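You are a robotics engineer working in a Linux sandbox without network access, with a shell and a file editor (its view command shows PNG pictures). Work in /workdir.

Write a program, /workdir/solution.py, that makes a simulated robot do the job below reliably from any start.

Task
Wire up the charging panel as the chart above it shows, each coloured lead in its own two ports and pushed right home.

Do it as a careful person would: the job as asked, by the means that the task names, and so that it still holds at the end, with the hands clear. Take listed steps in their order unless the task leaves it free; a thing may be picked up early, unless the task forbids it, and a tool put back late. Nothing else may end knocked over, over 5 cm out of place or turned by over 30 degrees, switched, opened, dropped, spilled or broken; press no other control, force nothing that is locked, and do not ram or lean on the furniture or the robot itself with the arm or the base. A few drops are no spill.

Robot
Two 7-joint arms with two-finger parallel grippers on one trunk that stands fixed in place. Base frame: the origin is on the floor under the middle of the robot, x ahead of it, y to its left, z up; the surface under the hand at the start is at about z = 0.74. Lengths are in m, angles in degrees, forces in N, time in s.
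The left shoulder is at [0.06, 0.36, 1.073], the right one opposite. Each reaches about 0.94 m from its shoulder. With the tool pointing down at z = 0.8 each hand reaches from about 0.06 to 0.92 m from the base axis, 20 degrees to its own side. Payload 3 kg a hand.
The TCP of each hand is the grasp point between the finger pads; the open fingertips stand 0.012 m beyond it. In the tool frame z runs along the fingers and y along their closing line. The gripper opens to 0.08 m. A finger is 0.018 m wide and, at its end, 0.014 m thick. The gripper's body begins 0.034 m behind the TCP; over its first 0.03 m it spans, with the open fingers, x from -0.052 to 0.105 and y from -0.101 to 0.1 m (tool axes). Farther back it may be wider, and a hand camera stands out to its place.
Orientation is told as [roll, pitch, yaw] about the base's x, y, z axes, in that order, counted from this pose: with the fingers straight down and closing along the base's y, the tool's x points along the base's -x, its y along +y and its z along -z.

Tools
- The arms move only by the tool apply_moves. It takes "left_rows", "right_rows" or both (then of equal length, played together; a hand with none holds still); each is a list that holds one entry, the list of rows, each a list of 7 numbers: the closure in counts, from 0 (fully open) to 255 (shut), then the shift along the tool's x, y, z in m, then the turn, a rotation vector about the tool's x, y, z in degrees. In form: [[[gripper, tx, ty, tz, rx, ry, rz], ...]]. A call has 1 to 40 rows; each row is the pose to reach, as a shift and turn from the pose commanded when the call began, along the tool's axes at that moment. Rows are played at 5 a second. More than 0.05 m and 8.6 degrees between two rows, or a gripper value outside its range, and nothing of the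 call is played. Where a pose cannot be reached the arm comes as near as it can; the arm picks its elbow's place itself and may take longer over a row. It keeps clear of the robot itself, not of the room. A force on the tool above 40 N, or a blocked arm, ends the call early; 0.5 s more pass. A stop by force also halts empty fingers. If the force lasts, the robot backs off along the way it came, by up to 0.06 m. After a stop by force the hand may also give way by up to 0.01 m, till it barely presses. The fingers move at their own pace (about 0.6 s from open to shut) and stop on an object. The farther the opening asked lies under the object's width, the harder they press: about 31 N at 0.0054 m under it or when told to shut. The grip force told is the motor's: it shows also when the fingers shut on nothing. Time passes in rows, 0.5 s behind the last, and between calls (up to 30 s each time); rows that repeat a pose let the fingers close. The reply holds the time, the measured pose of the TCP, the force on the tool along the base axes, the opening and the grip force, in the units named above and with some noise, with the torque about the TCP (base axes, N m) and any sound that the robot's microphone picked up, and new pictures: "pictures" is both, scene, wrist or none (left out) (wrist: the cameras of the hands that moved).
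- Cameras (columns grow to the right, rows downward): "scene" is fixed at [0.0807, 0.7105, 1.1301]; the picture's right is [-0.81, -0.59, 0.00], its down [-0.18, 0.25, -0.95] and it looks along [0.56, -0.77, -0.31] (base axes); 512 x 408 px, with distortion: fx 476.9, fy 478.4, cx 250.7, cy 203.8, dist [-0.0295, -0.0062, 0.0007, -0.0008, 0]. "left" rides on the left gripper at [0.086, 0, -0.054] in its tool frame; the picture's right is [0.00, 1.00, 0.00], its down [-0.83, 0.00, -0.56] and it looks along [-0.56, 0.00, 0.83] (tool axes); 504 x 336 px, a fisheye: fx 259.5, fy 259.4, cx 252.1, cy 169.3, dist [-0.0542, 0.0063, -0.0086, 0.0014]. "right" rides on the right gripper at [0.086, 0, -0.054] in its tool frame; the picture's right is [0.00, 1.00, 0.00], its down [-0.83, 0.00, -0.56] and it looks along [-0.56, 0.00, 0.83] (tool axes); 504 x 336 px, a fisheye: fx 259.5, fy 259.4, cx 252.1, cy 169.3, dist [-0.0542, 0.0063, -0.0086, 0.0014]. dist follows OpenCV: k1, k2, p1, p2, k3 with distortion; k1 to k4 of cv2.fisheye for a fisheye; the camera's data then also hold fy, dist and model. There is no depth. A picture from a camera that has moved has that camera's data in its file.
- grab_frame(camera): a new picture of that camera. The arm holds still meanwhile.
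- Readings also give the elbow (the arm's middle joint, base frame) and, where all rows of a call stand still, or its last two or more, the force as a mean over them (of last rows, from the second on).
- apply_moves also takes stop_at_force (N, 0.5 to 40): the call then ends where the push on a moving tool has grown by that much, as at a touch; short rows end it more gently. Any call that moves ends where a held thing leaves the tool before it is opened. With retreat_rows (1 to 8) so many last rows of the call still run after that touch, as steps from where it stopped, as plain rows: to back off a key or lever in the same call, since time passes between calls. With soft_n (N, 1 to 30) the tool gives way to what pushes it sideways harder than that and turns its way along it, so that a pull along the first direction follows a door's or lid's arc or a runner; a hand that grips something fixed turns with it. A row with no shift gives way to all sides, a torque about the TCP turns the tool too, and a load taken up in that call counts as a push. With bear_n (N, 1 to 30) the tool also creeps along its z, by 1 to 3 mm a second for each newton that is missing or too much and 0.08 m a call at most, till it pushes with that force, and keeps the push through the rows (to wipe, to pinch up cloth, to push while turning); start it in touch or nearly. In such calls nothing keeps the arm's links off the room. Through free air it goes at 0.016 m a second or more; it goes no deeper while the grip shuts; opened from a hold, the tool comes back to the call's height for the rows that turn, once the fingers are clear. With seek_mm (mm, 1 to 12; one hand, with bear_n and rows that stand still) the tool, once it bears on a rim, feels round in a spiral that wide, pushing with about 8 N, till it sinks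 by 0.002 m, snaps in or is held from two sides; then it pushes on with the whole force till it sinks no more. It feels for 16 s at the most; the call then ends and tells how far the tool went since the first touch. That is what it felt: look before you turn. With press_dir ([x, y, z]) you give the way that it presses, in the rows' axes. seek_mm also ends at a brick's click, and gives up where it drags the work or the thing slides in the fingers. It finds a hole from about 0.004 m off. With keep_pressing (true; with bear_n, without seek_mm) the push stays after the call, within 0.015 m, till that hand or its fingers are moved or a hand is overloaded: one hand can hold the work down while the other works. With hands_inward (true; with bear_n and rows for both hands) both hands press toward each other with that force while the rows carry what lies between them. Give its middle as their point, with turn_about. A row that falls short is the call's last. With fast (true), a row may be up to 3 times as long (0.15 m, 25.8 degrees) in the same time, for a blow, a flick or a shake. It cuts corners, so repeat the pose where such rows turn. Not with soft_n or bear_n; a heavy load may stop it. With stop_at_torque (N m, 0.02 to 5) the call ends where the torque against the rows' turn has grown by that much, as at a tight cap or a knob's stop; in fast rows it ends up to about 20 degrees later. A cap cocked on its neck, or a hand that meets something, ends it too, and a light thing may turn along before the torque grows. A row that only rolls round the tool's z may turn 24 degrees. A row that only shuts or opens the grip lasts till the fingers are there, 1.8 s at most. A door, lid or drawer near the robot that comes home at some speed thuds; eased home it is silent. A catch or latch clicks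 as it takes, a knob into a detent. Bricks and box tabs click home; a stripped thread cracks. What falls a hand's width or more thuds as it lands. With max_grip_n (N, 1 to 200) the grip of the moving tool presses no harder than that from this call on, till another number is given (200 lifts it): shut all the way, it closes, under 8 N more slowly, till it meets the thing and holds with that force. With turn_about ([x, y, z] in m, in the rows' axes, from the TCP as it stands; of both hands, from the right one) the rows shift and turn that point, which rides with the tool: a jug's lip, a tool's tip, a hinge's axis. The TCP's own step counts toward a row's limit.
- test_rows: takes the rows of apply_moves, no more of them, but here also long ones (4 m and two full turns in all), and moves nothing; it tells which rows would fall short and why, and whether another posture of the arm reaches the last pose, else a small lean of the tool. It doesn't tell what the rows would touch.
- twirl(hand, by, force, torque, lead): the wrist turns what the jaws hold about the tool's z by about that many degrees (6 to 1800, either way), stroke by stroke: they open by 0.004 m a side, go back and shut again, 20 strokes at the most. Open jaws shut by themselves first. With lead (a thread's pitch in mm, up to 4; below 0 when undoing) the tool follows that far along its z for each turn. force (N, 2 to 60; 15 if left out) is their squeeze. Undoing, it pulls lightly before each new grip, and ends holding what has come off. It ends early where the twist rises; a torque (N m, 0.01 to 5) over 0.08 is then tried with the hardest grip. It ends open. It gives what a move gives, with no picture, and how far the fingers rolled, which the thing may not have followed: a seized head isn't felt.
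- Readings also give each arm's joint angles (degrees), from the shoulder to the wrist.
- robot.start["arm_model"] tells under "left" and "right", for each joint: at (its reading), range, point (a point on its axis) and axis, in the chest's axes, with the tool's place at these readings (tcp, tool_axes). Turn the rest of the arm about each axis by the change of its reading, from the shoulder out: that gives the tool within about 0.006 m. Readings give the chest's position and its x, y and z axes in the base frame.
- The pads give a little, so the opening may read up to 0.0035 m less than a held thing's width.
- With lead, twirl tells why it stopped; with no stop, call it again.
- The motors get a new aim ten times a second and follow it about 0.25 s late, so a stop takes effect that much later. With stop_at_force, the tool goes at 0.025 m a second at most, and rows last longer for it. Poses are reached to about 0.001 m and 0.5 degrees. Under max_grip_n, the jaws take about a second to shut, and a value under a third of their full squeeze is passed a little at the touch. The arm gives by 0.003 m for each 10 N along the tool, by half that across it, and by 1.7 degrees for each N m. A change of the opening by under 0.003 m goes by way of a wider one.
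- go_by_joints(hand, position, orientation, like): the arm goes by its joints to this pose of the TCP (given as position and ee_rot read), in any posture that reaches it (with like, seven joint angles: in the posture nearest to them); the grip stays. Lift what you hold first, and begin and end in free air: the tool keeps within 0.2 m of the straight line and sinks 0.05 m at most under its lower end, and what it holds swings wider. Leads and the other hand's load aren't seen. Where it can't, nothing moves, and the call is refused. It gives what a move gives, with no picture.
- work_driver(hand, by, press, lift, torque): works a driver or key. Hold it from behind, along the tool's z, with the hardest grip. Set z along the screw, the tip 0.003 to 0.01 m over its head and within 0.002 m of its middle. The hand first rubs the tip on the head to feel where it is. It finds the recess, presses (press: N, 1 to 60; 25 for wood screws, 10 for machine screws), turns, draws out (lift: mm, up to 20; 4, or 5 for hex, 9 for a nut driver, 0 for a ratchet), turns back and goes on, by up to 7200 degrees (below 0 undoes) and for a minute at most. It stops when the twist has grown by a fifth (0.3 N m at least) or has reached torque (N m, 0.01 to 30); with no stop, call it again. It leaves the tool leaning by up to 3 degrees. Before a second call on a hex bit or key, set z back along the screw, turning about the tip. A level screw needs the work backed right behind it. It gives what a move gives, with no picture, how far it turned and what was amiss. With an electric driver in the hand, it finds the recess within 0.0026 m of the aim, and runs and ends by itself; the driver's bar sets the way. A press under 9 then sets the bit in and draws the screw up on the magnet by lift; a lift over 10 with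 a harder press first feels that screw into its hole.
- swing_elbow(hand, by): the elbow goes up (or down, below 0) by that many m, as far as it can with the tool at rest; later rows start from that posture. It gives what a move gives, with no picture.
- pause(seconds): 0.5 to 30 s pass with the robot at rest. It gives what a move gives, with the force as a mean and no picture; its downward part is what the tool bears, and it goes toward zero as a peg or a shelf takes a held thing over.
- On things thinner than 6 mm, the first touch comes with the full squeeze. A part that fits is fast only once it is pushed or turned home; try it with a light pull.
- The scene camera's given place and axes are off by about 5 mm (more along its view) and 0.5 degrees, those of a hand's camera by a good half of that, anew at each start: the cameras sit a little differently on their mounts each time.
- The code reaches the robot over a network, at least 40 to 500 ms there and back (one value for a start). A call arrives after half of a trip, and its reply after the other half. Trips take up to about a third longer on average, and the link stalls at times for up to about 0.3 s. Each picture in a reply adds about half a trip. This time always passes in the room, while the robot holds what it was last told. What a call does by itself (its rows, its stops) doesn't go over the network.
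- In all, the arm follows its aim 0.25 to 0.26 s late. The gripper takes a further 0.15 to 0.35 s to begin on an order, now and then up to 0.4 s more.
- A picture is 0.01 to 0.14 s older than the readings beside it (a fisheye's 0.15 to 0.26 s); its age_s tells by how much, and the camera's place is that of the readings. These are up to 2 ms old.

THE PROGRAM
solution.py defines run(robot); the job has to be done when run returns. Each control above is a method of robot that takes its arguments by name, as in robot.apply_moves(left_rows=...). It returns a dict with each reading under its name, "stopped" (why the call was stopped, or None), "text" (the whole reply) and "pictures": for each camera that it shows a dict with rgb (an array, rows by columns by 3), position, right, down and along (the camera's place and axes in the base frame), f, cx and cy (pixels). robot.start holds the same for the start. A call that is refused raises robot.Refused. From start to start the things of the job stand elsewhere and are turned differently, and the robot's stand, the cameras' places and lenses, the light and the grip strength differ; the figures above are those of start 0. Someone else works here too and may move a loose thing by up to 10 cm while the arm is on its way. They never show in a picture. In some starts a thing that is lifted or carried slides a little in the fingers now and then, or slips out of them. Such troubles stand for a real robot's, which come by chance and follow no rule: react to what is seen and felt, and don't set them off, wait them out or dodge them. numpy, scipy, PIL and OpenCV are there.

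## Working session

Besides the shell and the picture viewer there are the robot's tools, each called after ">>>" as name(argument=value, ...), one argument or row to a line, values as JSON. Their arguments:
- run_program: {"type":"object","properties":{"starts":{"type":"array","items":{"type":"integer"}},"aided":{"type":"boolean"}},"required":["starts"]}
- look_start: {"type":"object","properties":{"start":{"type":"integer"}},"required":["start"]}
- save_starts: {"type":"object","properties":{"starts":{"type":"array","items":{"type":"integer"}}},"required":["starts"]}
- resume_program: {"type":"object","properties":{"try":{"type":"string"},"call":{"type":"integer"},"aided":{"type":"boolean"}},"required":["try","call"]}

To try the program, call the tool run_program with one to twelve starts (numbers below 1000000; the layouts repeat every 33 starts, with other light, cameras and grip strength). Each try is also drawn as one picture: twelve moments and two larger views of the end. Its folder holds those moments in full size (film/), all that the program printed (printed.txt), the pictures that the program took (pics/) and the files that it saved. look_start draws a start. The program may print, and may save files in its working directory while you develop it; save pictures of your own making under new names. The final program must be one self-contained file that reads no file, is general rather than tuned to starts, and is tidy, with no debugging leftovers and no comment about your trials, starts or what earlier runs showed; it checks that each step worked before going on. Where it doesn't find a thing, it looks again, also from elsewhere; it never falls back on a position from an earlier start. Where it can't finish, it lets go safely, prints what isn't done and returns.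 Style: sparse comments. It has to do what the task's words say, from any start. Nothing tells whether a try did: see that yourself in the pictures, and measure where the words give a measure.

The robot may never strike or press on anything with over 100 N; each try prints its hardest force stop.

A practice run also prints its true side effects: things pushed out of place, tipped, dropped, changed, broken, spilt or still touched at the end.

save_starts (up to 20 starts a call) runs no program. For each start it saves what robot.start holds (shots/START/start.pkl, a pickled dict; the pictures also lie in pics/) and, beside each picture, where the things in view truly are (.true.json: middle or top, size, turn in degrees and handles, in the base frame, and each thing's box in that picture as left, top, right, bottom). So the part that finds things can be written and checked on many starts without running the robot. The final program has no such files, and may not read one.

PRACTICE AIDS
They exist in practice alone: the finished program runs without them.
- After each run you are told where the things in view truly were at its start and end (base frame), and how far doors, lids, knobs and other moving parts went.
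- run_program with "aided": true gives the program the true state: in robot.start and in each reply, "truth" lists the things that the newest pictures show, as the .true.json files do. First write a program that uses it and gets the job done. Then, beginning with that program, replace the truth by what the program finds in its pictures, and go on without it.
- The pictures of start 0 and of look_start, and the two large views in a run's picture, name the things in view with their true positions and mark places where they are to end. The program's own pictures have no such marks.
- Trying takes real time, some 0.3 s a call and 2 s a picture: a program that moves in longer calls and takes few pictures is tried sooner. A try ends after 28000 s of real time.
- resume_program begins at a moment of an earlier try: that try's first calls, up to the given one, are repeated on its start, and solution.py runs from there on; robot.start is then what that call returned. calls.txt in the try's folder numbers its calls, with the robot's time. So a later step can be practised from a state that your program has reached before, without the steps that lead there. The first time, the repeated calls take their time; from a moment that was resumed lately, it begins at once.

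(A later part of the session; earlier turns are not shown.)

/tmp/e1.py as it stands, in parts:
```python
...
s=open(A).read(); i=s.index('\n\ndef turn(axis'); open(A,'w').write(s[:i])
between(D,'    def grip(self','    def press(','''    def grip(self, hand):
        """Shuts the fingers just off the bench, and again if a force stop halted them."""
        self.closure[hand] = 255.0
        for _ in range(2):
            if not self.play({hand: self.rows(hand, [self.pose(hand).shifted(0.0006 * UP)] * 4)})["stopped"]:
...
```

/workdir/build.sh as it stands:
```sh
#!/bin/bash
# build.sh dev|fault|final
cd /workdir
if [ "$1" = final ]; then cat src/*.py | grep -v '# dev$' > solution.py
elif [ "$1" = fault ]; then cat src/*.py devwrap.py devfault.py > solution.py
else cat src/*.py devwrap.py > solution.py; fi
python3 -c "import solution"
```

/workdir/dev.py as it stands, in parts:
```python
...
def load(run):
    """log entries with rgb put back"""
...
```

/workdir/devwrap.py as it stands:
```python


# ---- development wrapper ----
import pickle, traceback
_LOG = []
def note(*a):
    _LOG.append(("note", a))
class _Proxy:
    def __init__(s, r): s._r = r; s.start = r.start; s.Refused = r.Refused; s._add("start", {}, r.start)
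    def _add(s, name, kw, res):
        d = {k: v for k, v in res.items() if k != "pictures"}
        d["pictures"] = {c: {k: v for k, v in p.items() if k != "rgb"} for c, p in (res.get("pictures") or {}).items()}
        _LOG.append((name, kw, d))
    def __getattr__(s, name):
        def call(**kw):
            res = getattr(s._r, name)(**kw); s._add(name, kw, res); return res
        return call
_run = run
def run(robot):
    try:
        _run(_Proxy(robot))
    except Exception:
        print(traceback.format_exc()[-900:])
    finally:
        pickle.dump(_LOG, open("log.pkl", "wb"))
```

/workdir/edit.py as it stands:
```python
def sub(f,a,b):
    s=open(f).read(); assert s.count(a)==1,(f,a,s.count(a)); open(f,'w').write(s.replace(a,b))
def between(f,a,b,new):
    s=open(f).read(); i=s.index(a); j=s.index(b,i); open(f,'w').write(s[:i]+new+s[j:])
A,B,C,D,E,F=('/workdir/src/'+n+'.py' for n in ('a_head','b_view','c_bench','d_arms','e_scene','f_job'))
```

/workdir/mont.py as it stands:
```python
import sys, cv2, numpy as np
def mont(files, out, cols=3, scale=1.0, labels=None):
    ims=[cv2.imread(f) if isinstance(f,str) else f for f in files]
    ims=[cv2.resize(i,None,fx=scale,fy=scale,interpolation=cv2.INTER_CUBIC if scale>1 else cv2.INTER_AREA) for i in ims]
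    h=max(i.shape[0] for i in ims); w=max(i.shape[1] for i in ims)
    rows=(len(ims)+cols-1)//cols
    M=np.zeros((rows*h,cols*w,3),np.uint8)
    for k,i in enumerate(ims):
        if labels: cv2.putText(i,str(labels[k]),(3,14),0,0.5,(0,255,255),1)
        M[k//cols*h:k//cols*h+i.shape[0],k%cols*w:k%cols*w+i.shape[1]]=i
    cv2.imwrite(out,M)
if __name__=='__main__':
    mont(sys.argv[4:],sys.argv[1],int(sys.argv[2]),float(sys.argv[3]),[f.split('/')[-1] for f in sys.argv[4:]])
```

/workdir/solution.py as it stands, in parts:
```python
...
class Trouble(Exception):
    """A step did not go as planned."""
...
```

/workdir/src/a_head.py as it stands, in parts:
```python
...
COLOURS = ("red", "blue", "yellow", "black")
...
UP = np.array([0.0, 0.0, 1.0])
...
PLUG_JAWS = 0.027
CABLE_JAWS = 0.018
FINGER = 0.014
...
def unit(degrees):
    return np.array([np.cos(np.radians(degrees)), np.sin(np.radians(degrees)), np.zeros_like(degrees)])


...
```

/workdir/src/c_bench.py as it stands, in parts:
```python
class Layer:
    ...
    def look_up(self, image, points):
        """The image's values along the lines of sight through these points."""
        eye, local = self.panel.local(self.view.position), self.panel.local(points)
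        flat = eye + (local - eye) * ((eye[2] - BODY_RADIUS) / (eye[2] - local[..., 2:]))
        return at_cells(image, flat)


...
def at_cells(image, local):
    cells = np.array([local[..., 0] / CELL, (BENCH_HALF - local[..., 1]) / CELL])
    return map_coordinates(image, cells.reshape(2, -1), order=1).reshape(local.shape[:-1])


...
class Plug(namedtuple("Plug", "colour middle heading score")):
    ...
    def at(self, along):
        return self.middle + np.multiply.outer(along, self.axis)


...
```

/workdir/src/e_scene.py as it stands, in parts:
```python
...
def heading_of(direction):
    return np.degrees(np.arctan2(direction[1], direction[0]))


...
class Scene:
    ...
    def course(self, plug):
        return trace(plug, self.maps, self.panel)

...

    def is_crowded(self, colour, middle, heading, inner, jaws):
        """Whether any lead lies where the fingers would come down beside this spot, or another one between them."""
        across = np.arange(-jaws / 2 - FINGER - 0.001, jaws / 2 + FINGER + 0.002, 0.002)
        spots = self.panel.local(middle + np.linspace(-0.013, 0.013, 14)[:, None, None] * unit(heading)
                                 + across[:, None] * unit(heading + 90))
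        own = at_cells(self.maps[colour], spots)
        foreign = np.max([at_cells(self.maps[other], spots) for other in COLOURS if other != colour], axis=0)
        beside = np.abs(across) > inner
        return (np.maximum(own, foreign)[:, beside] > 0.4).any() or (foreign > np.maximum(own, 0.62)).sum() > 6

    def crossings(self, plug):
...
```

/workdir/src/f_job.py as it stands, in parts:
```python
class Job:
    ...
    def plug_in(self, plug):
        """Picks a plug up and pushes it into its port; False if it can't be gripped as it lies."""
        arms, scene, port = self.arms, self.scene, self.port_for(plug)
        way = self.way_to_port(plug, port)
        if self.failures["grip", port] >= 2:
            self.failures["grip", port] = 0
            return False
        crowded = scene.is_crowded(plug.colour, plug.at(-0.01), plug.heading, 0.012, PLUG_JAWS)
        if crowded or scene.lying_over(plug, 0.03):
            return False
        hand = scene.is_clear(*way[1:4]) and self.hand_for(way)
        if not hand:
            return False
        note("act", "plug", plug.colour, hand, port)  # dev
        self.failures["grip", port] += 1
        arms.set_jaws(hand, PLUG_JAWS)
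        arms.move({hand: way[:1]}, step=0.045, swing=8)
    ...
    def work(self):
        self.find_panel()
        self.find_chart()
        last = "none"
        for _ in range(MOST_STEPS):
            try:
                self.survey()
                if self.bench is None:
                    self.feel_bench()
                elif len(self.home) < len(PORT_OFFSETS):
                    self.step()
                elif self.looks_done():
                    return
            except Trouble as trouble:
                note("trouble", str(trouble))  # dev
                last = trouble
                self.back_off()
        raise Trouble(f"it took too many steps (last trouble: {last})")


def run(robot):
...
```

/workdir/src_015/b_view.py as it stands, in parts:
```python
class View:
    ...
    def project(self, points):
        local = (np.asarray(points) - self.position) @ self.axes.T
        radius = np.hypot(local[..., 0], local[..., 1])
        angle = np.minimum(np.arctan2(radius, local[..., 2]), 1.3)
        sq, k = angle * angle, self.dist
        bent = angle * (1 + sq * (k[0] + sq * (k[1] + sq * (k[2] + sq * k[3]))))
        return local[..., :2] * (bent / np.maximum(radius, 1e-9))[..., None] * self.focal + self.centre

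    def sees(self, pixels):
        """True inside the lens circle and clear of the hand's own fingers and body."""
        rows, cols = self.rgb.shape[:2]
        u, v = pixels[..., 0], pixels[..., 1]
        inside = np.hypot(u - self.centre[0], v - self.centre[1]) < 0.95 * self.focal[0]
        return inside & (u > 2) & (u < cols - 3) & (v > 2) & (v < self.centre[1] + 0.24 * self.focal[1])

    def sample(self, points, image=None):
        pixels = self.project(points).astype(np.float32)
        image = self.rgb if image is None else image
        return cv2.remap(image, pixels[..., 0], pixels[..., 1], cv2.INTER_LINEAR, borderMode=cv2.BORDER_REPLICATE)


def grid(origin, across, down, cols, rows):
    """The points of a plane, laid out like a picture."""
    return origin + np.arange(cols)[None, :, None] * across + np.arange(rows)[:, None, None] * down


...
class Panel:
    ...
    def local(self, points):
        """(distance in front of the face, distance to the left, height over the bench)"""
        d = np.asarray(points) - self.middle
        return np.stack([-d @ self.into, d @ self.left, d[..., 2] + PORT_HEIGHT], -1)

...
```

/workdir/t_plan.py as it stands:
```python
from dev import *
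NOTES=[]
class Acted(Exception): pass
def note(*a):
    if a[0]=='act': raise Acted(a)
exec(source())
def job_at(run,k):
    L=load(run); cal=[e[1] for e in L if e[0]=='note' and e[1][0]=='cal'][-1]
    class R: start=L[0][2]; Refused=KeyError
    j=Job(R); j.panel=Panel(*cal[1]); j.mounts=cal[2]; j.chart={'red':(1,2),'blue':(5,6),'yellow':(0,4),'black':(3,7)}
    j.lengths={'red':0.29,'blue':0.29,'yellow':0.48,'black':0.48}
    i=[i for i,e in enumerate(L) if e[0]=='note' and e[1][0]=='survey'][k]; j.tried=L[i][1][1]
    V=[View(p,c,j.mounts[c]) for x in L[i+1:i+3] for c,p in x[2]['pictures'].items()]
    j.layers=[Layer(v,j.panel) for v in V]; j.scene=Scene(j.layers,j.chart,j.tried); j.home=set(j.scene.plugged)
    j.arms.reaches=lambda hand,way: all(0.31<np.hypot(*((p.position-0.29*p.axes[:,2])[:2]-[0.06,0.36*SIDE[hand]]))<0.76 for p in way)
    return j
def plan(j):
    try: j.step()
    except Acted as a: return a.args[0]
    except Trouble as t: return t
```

View /workdir/v/m.png

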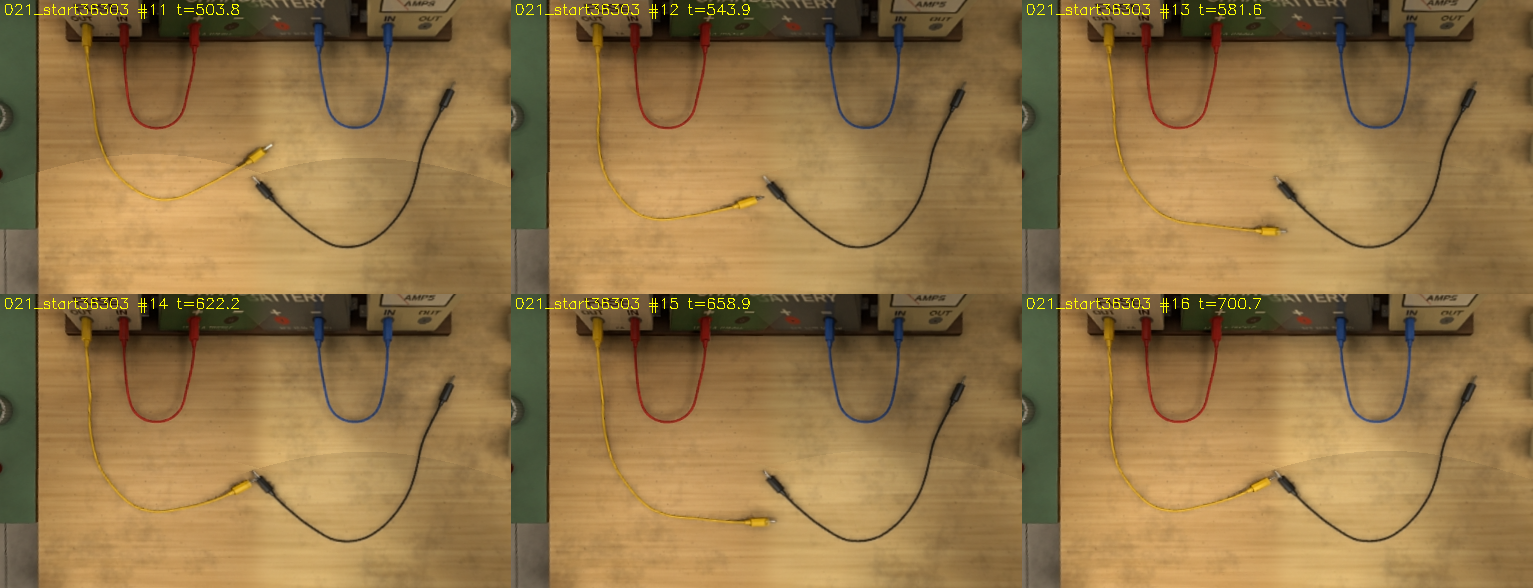

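```bash
cd /workdir && python3 - <<'EOF'
from t_plan import *
np.set_printoptions(linewidth=250,precision=2,suppress=True)
ims=[]
for k in (11,13,15,16):
    j=job_at('021_start36303',k); s=j.scene
    p=s.loose['yellow'][0]; jaws=PLUG_JAWS
    across = np.arange(-jaws / 2 - FINGER - 0.001, jaws / 2 + FINGER + 0.002, 0.002)
    spots = s.panel.local(p.at(-0.01) + np.linspace(-0.013, 0.013, 14)[:, None, None] * unit(p.heading) + across[:, None] * unit(p.heading + 90))
    print(k); print((across*1000).round().astype(int))
    for c in COLOURS:
        m=at_cells(s.maps[c],spots).max(0)
        if m.max()>0.2: print(c,(m*100).astype(int))
    for l in j.layers:
        px=l.view.project(p.middle)
        if l.view.sees(px):
            u,v=px.astype(int); print(l.view.hand,np.round(j.panel.local(l.view.position),2),px)
            ims.append(cv2.resize(np.pad(l.view.rgb,((40,40),(40,40),(0,0)))[v+10:v+70,u+10:u+70].astype(np.uint8)[...,::-1],None,fx=4,fy=4,interpolation=cv2.INTER_NEAREST))
mont(ims,'v/m.png',6,1,['']*len(ims))
EOF
```

```text
11
[-28 -27 -25 -23 -21 -19 -17 -15 -13 -11  -9  -7  -5  -3  -1   1   3   5   7   9  11  13  15  17  19  21  23  25  27]
yellow [  2   2   2   2   1   1   1   4  24  54  75  85  89  99 100  96  82  53  31  10   0   0   0   0   0   0   0   0   0]
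black [ 5  3  0  0  0  0  1  5 10 18 26 16  4 12 21 68 95 93 88 76 41 19  7  0  0  0  0  0  0]
right [ 0.15 -0.19  0.32] [396.4   24.65]
left [0.15 0.19 0.31] [100.4   21.91]
right [ 0.23 -0.19  0.35] [380.43 189.25]
left [0.23 0.19 0.34] [118.93 189.78]
13
[-28 -27 -25 -23 -21 -19 -17 -15 -13 -11  -9  -7  -5  -3  -1   1   3   5   7   9  11  13  15  17  19  21  23  25  27]
yellow [  0   0   2   1   1   0   0   0  10  42  74  89  90  96 100 100  90  57  18   1   0   0   0   1   1   1   0   0   0]
black [ 0  0  0  0  0  0  0  3  8  7 14 26  6  2  8 43 74 70 65 47 27 18 14 11  8  8  3  0  0]
right [ 0.22 -0.19  0.35] [387.25  98.6 ]
left [0.22 0.19 0.34] [132.6   96.86]
15
[-28 -27 -25 -23 -21 -19 -17 -15 -13 -11  -9  -7  -5  -3  -1   1   3   5   7   9  11  13  15  17  19  21  23  25  27]
yellow [  1   0   0   0   0   0   0   1   9  39  72  86  86  93 100  98  83  54  18   1   0   0   1   1   0   0   0   0   0]
black [ 0  0  0  0  0  0  3  6  8  3 17 33 11  6 14 45 70 70 52 45 35 26 23 18 11  6  2  0  0]
right [ 0.23 -0.19  0.35] [386.68 104.3 ]
left [0.23 0.19 0.35] [133.65 100.45]
16
[-28 -27 -25 -23 -21 -19 -17 -15 -13 -11  -9  -7  -5  -3  -1   1   3   5   7   9  11  13  15  17  19  21  23  25  27]
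yellow [  0   0   0   0   0   0   0   0   1  24  62  77  82  88  98 100  88  57  16   1   0   0   0   0   0   0   0   0   0]
black [ 0  0  0  0  0  0  0  1  1  7 14 31 15  5  7 37 64 56 53 39 22 12  3  0  0  0  0  0  0]
right [ 0.23 -0.19  0.35] [399.71 146.97]
left [0.23 0.19 0.34] [138.28 144.77]
```

View /workdir/v/m.png

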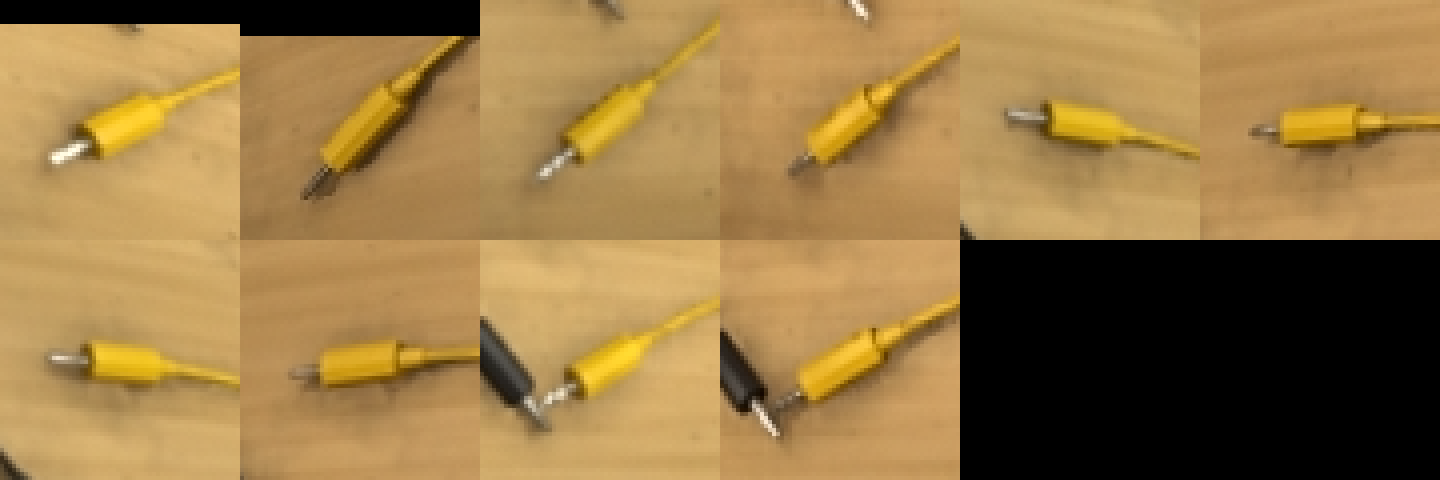

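```bash
cd /workdir && cat dev.py && nproc && cat > t_crowd.py <<'EOF'
from t_plan import *
import multiprocessing as mp, pickle
def one(run):
    out=[]
    L=load(run); n=sum(1 for e in L if e[0]=='note' and e[1][0]=='survey')
    for k in range(1,n-1):
        try: j=job_at(run,k)
        except Exception as e: continue
        s=j.scene
        for c in ('red','blue','yellow'):
            for p in s.loose[c]:
                a=s.is_crowded(c,p.at(-0.01),p.heading,0.012,PLUG_JAWS)
                keep=s.maps['black']; s.maps['black']=keep*0
                b=s.is_crowded(c,p.at(-0.01),p.heading,0.012,PLUG_JAWS); s.maps['black']=keep
                if a and not b:
                    G=grid(p.at(0.04)+0.04*unit(p.heading+90)-0.0045*UP,-0.001*unit(p.heading+90),-0.001*unit(p.heading),81,101)
                    ls=sorted([l for l in j.layers if l.view.sees(l.view.project(p.middle))],key=lambda l:np.linalg.norm(l.view.position-p.middle))
                    out.append(dict(run=run,k=k,colour=c,rgb=[l.view.sample(G) for l in ls],black=at_cells(keep,s.panel.local(G)),blacks=[l.look_up(l.shares['black'],G) for l in ls],own=at_cells(s.maps[c],s.panel.local(G))))
                else: out.append(None)
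    return out
if __name__=='__main__':
    runs=[os.path.basename(r) for pat in ('018_*','021_*','015_*') for r in sorted(glob.glob('runs/'+pat))]
    with mp.Pool(4) as P: R=[x for r in P.map(one,runs) for x in r]
    H=[x for x in R if x]; print(len(R),len(H),Counter(x['colour'] for x in H))
    pickle.dump(H,open('/tmp/crowd.pkl','wb'))
EOF
time OMP_NUM_THREADS=1 python3 t_crowd.py
```

```text
import pickle,json,glob,sys,time
import numpy as np, cv2
from mont import mont
np.set_printoptions(precision=3,suppress=True,linewidth=160)
def source(parts='abcdefgh'):
    return ''.join(open(f).read() for f in sorted(glob.glob('/workdir/src/*.py')) if f.split('/')[-1][0] in parts)
def start_truth(s):
    T={}
    for c in ('scene','left','right'):
        for t in json.load(open(f'/workdir/shots/{s}/pics/000_{c}.true.json'))['things']:
            T[(t['name'],tuple(t['centre']))]=t
    return list(T.values())
def stand(things):
    for t in things:
        if t['name']=='wire guard': return np.array([t['centre'][0]-0.61,t['centre'][1]-0.54,0])
    c=[t['centre'] for t in things if t['name']=='wet cell']
    c=min([p for p in c if p[1]>max(q[1] for q in c)-0.01],key=lambda p:p[0])
    return np.array([round((c[0]-0.55)/0.05)*0.05,round((c[1]+0.402)/0.05)*0.05,0])
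def load(run):
    """log entries with rgb put back"""
    run=glob.glob(f'/workdir/runs/{run}')[0]
    L=pickle.load(open(run+'/log.pkl','rb')); files={c:sorted(glob.glob(f'{run}/pics/*_{c}.png')) for c in ('left','right','scene')}
    for e in L:
        if e[0]!='note':
            for c,p in e[2]['pictures'].items():
                p['file']=files[c].pop(0); p['rgb']=cv2.imread(p['file'])[...,::-1].copy()
    return L
2Traceback (most recent call last):
  File "/workdir/t_crowd.py", line 22, in <module>
    runs=[os.path.basename(r) for pat in ('018_*','021_*','015_*') for r in sorted(glob.glob('runs/'+pat))]
          ^^
NameError: name 'os' is not defined. Did you forget to import 'os'?

real	0m0.521s
user	0m0.459s
sys	0m0.042s
```

```bash
cd /workdir && sed -i 's/import multiprocessing as mp, pickle/import multiprocessing as mp, pickle, os/; s/mp.Pool(4)/mp.Pool(2)/' t_crowd.py && time OMP_NUM_THREADS=1 python3 t_crowd.py
```

```text
Still running in the background as job /tmp/bash_jobs.1000/03c8dbdaaa46 (pid 6493).
```

```bash
cd /workdir && cat /tmp/bash_jobs.1000/03c8dbdaaa46/stdout && python3 - <<'EOF'
from dev import *
H=pickle.load(open('/tmp/crowd.pkl','rb'))
ims=[];lab=[]
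seen=set()
for h in H:
    key=(h['run'],h['colour'],round(float(h['own'].sum())/30))
    if key in seen: continue
    seen.add(key)
    a=h['rgb'][0].astype(np.uint8)[...,::-1]; b=np.repeat((255-h['black']*255).astype(np.uint8)[...,None],3,2)
    ims.append(cv2.resize(np.hstack([a,b]),None,fx=1.5,fy=1.5)); lab.append(h['run'].replace('start','')+f" {h['k']}")
print(len(ims))
mont(ims[:48],'v/m.png',6,1,lab[:48])
EOF
```

```text
1584 157 Counter({'yellow': 93, 'blue': 47, 'red': 17})
87
```

View /workdir/v/m.png

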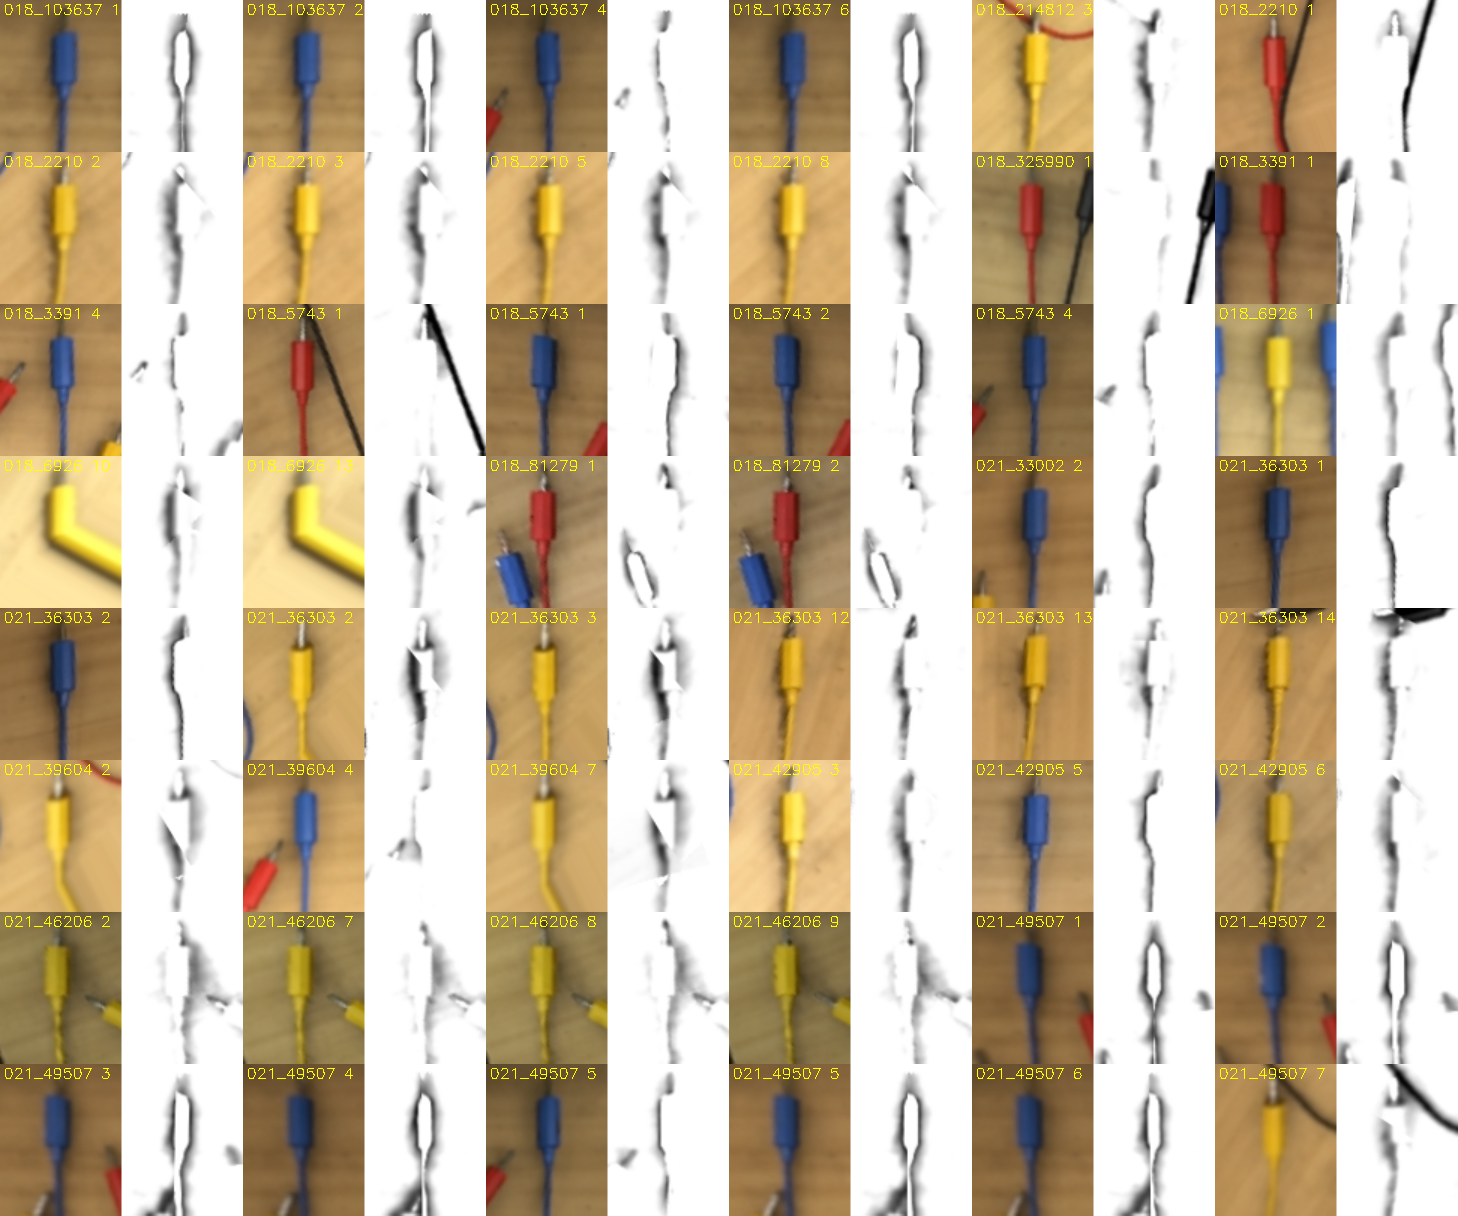

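```bash
cd /workdir && python3 - <<'EOF'
from dev import *
H=pickle.load(open('/tmp/crowd.pkl','rb'))
ims=[];lab=[];seen=set();n=0
for h in H:
    w=h['black'][37:64]; ac=np.abs(40-np.arange(81)); m=w[:,(ac>12)&(ac<=28)].max()
    if m<0.4: continue
    n+=1
    key=(h['run'],h['colour'],round(float(h['own'].sum())/30))
    if key in seen: continue
    seen.add(key)
    a=h['rgb'][0].astype(np.uint8)[...,::-1]; b=np.repeat((255-h['black']*255).astype(np.uint8)[...,None],3,2)
    ims.append(cv2.resize(np.hstack([a,b]),None,fx=1.5,fy=1.5)); lab.append(h['run'].replace('start','')+f" {h['k']} {m:.2f}")
print(n,len(ims))
mont(ims[:48],'v/m.png',6,1,lab[:48])
ims=[];lab=[];seen=set()
for h in H:
    w=h['black'][37:64]; ac=np.abs(40-np.arange(81)); m=w[:,(ac>12)&(ac<=28)].max()
    if m>=0.4: continue
    key=(h['run'],h['colour'],round(float(h['own'].sum())/30))
    if key in seen: continue
    seen.add(key)
    a=h['rgb'][0].astype(np.uint8)[...,::-1]
    ims.append(cv2.resize(a,None,fx=1.3,fy=1.3)); lab.append('')
mont(ims,'v/m2.png',13,1,lab)
EOF
```

```text
52 31
```

View /workdir/v/m.png

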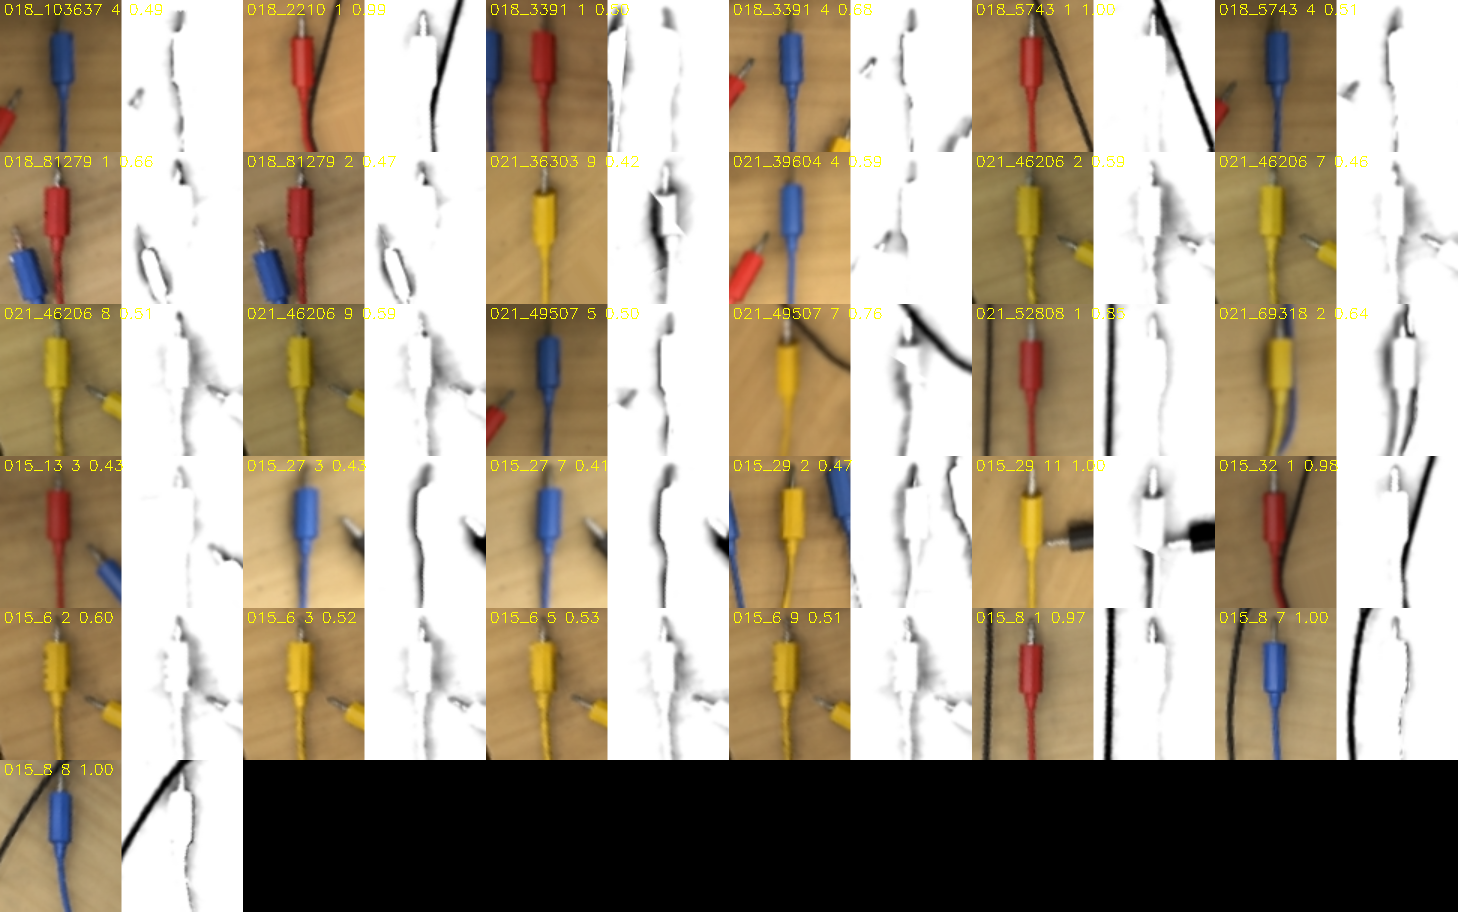

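View /workdir/v/m2.png

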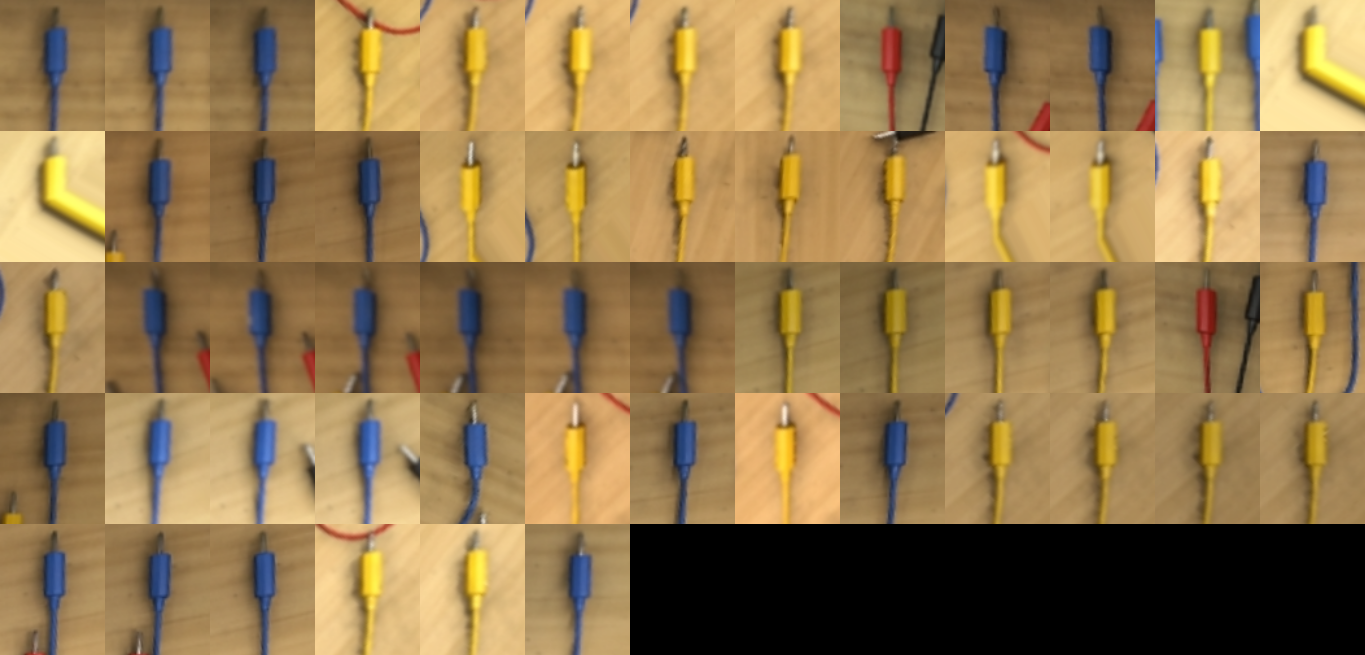

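```bash
cd /workdir && cat > /tmp/e.py <<'EOF'
from edit import *
F='src/e_scene.py'
sub(F,'''    def is_crowded(self, colour, middle, heading, inner, jaws):''','''    def is_crowded(self, colour, middle, heading, inner, jaws, shadow=None):''')
sub(F,'''        own = at_cells(self.maps[colour], spots)
        foreign = np.max([at_cells(self.maps[other], spots) for other in COLOURS if other != colour], axis=0)
        beside = np.abs(across) > inner
        return (np.maximum(own, foreign)[:, beside] > 0.4).any() or (foreign > np.maximum(own, 0.62)).sum() > 6
''','''        shares = {other: at_cells(self.maps[other], spots) for other in COLOURS}
        beside = np.max(list(shares.values()), axis=0)[:, np.abs(across) > inner]
        foreign = np.max([shares[other] for other in COLOURS if other not in (colour, shadow)], axis=0)
        return (beside > 0.4).any() or (foreign > np.maximum(shares[colour], 0.62)).sum() > 6
''')
F='src/f_job.py'
sub(F,'''        crowded = scene.is_crowded(plug.colour, plug.at(-0.01), plug.heading, 0.012, PLUG_JAWS)
''','''        # Close to a plug its own shadow passes for black.
        crowded = scene.is_crowded(plug.colour, plug.at(-0.01), plug.heading, 0.012, PLUG_JAWS, shadow="black")
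''')
EOF
python3 - < /tmp/e.py && cat > t_crowd2.py <<'EOF'
from t_plan import *
import multiprocessing as mp, pickle, os
def one(run):
    out=[]
    try: j=job_at(run,1)
    except Exception as e: return f'{run} {e!r}'
    s=j.scene
    for c in ('red','blue','yellow'):
        n=a=b=d=0
        for p in s.loose[c]:
            co=s.course(p)
            for i in range(2,min(len(co)-2,22)):
                h=heading_of(co[i-2]-co[i+2]); n+=1
                a+=not s.is_crowded(c,co[i],h,0.007,CABLE_JAWS)
                b+=not s.is_crowded(c,co[i],h,0.007,CABLE_JAWS,shadow='black')
                keep=s.maps['black']; s.maps['black']=keep*0
                d+=not s.is_crowded(c,co[i],h,0.007,CABLE_JAWS); s.maps['black']=keep
        out.append(f'{c[:3]} {a:2d}/{b:2d}/{d:2d}/{n:2d}')
    return run.ljust(18)+'   '.join(out)
if __name__=='__main__':
    runs=[os.path.basename(r) for pat in ('018_*','021_*','015_*','014_*','017_*') for r in sorted(glob.glob('runs/'+pat))]
    with mp.Pool(2) as P: print('\n'.join(P.map(one,runs)))
EOF
time OMP_NUM_THREADS=1 python3 t_crowd2.py
```

```text
018_start103637   red 36/36/36/40   blu 13/13/16/40   yel 40/40/40/40
018_start1037     red 32/32/33/40   blu 32/32/32/40   yel 40/40/40/40
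018_start214812   red 40/40/40/40   blu 26/26/26/40   yel 34/34/34/40
018_start2210     red 18/20/28/40   blu 27/27/27/40   yel 40/40/40/40
018_start325990   red 25/25/40/40   blu 40/40/40/40   yel 40/40/40/40
018_start3391     red 34/34/40/40   blu 27/27/27/40   yel 34/34/34/40
018_start4568     red 32/32/33/40   blu 32/32/32/40   yel 40/40/40/40
018_start5743     red 29/29/29/40   blu 25/25/25/40   yel 40/40/40/40
018_start6926     red 25/25/25/40   blu 13/13/13/28   yel 32/32/33/40
018_start70104    red 28/28/28/40   blu 28/28/28/40   yel 40/40/40/40
018_start81279    red 18/18/18/32   blu 28/30/33/40   yel 40/40/40/40
018_start92458    red 34/34/40/40   blu 27/27/27/40   yel 34/34/34/40
021_start33002    red 29/29/40/40   blu 25/25/25/35   yel 34/34/34/40
021_start36303    red 24/24/33/40   blu 40/40/40/40   yel 40/40/40/40
021_start39604    red 40/40/40/40   blu 38/38/38/40   yel 33/33/35/40
021_start42905    red 35/35/40/40   blu 40/40/40/40   yel 40/40/40/40
021_start46206    red 33/33/33/40   blu 21/21/21/40   yel 40/40/40/40
021_start49507    red 22/22/40/40   blu 18/20/20/33   yel 35/35/35/40
021_start52808    red 32/32/40/40   blu 40/40/40/40   yel 40/40/40/40
021_start56109    red 29/29/40/40   blu 20/20/20/40   yel 22/22/22/40
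021_start59410    red 35/35/35/40   blu 27/27/27/40   yel 40/40/40/40
021_start62711    red 35/35/35/40   blu 19/19/20/34   yel 40/40/40/40
021_start66013    red  5/ 5/16/40   blu 14/17/17/40   yel 40/40/40/40
021_start69318    red 40/40/40/40   blu 21/21/21/32   yel 35/35/35/40
015_start13       red  6/ 6/16/40   blu 14/17/17/40   yel 40/40/40/40
015_start16       red 25/25/40/40   blu 40/40/40/40   yel 40/40/40/40
015_start2        red 29/29/40/40   blu 26/26/26/40   yel 34/34/34/40
015_start27       red 17/17/40/40   blu 16/16/16/30   yel 23/23/23/40
015_start28       red 39/39/39/40   blu 23/23/23/32   yel 40/40/40/40
015_start29       red 25/25/25/40   blu 12/12/13/29   yel 32/32/33/40
015_start30       red 12/12/37/40   blu 13/13/15/40   yel 40/40/40/40
015_start31       red 40/40/40/40   blu 38/40/40/40   yel 40/40/40/40
015_start32       red 16/18/27/40   blu 23/27/27/40   yel 40/40/40/40
015_start6        red 33/33/33/40   blu 21/21/21/40   yel 40/40/40/40
015_start8        red 32/32/40/40   blu 40/40/40/40   yel 40/40/40/40
015_start9        red 29/29/40/40   blu 20/20/20/40   yel 22/22/22/40
014_start15       red 40/40/40/40   blu 26/26/26/40   yel 34/34/34/40
014_start18       red 40/40/40/40   blu 20/21/21/32   yel 35/35/35/40
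014_start19       red 25/25/28/40   blu 17/17/17/40   yel 40/40/40/40
014_start20       red 40/40/40/40   blu 30/33/33/40   yel 32/32/32/40
014_start21       red 40/40/40/40   blu 33/34/34/40   yel 33/33/33/40
014_start22       red 40/40/40/40   blu 40/40/40/40   yel 40/40/40/40
014_start23       red 40/40/40/40   blu 36/39/40/40   yel 40/40/40/40
014_start24       red 35/35/35/40   blu 18/18/18/40   yel 35/35/35/40
014_start25       red 34/34/40/40   blu 27/27/28/40   yel 34/34/34/40
014_start26       red 20/20/32/40   blu 19/19/19/40   yel 40/40/40/40
014_start7        red 22/22/40/40   blu 19/19/20/31   yel 35/35/35/40
017_start1        red 29/29/29/40   blu 23/23/23/40   yel 40/40/40/40
017_start13       red  6/ 6/16/40   blu 14/18/18/40   yel 40/40/40/40
017_start18       red 40/40/40/40   blu 21/21/21/31   yel 35/35/35/40
017_start26       red 20/20/32/40   blu 18/18/18/40   yel 40/40/40/40
017_start29       red 25/25/25/40   blu 12/12/13/33   yel 32/32/33/40
017_start30       red 13/13/37/40   blu 13/13/15/40   yel 40/40/40/40
017_start7        red 22/22/40/40   blu 19/19/20/31   yel 35/35/35/40
017_start9        red 29/29/40/40   blu 20/20/20/40   yel 22/22/22/40
real	1m50.415s
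user	3m25.398s
sys	0m9.560s
```

```bash
cd /workdir && cat > /tmp/e.py <<'EOF'
from edit import *
F='src/f_job.py'
sub(F,'''        last = "none"
''','')
sub(F,'''                last = trouble
''','''                print(f"A step failed and will be planned afresh: {trouble}.")
''')
sub(F,'''raise Trouble(f"it took too many steps (last trouble: {last})")''','''raise Trouble("it took too many steps")''')
EOF
python3 - < /tmp/e.py && ./build.sh final && grep -n "note(\|# dev\|pickle\|open(\|truth" solution.py; awk 'length>120' solution.py | wc -l; grep -n "#" solution.py; python3 -m pyflakes solution.py; tail -32 solution.py; sed -n 62,78p solution.py; head -20 runs/021_start46206/calls.txt | cut -c1-200; python3 -c "
print([ (s, s%33) for s in [33*k+m for k,m in zip(range(12001,12300,23),[19,20,21,22,23,24,26,27,28,30,31,3])]])"
```

```text
0
19:# With the wrist close to the shoulder the arm is too folded to move truly.
24:# Where the left hand waits (the right one opposite), and an arm's joints there.
28:# The panel: its ports along the face (from the middle of the row, leftmost first) and the chart behind it.
38:# The part of the bench that is mapped, and the steps of the maps and of a traced cable.
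45:# A plug, along its axis from the middle of its body.
51:# Plugs are gripped at the back with a tilted hand, which keeps its body off the boxes when they are home.
631:        # Shadows and the fringe of a blue cable look blackish, so black has to show more strongly.
641:            # The lower lead is the one whose colour is interrupted more.
670:    # Looking
749:    # Planning
920:    # Moving leads by their cables
1001:        # Should the cable catch on the way, a plug of it that is in its port needs another push.
1029:    # Plugging in
1038:        # Close to a plug its own shadow passes for black.
1092:                # The snap can come a little before the bottom.
1117:    # The whole job
    def looks_done(self):
        """Looks once more from another place, as a plug that lies below its port can pass for one in it."""
        self.survey(places=[(0.32, 0.25)])
        return len(self.home) == len(PORT_OFFSETS)

    def work(self):
        self.find_panel()
        self.find_chart()
        for _ in range(MOST_STEPS):
            try:
                self.survey()
                if self.bench is None:
                    self.feel_bench()
                elif len(self.home) < len(PORT_OFFSETS):
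                    self.step()
                elif self.looks_done():
                    return
            except Trouble as trouble:
                print(f"A step failed and will be planned afresh: {trouble}.")
                self.back_off()
        raise Trouble("it took too many steps")


def run(robot):
    job = Job(robot)
    try:
        job.work()
        print("All four leads are in their ports and pushed home.")
    except Trouble as trouble:
        job.back_off()
        left = [colour for colour in COLOURS if not job.chart or not job.home.issuperset(job.chart[colour])]
        print(f"Not done: {', '.join(left)} lead(s); {trouble}.")
MOST_STEPS = 48


def unit(degrees):
    return np.array([np.cos(np.radians(degrees)), np.sin(np.radians(degrees)), np.zeros_like(degrees)])


def wrap(degrees):
    return (degrees + 180.0) % 360.0 - 180.0
class View:
    """A hand camera's picture with its fisheye model, corrected by the camera's mounting error."""

    def __init__(self, picture, hand, mount):
        self.hand = hand
        self.rgb = np.asarray(picture["rgb"], np.float32)
        self.focal = np.array([picture["f"], picture["fy"]])
        self.centre = np.array([picture["cx"], picture["cy"]])
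1 2.4 s apply_moves
2 6.2 s apply_moves
3 8.7 s apply_moves
4 11.1 s apply_moves
5 15.5 s apply_moves
6 18.0 s apply_moves
7 20.1 s apply_moves
8 27.4 s apply_moves
9 31.4 s apply_moves
10 33.7 s apply_moves
11 36.7 s apply_moves
12 37.7 s apply_moves
13 38.9 s apply_moves
14 40.1 s apply_moves
15 41.7 s apply_moves
16 46.5 s apply_moves
17 48.5 s apply_moves
18 55.9 s apply_moves
19 56.1 s test_rows
20 56.2 s test_rows
[(396052, 19), (396812, 20), (397572, 21), (398332, 22), (399092, 23), (399852, 24), (400613, 26), (401373, 27), (402133, 28), (402894, 30), (403654, 31), (404385, 3)]
python3.13: No module named pyflakes
```

```bash
cd /workdir && (printf '\n\n'; cat src/b_view.py) > /tmp/b && cp /tmp/b src/b_view.py && ./build.sh final && python3 - <<'EOF'
import ast,re
s=open('solution.py').read(); L=s.split('\n')
for i,l in enumerate(L):
    if re.match(r'(class|def) ',l) and not (L[i-1]=='' and L[i-2]=='' and L[i-3]!=''): print('spacing',i+1,l)
t=ast.parse(s)
names=[n.name for n in ast.walk(t) if isinstance(n,(ast.FunctionDef,ast.ClassDef))]+[x.id for n in t.body if isinstance(n,ast.Assign) for x in n.targets if isinstance(x,ast.Name)]+[a.asname or a.name for n in t.body if isinstance(n,(ast.Import,ast.ImportFrom)) for a in n.names]
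print('unused:',[n for n in names if len(re.findall(r'\b'+n+r'\b',s))<2])
print(len(L))
EOF
md5sum solution.py
```

```text
unused: ['run']
1169
b4904d6de8a74437bd1a89831e7861ff  solution.py
```

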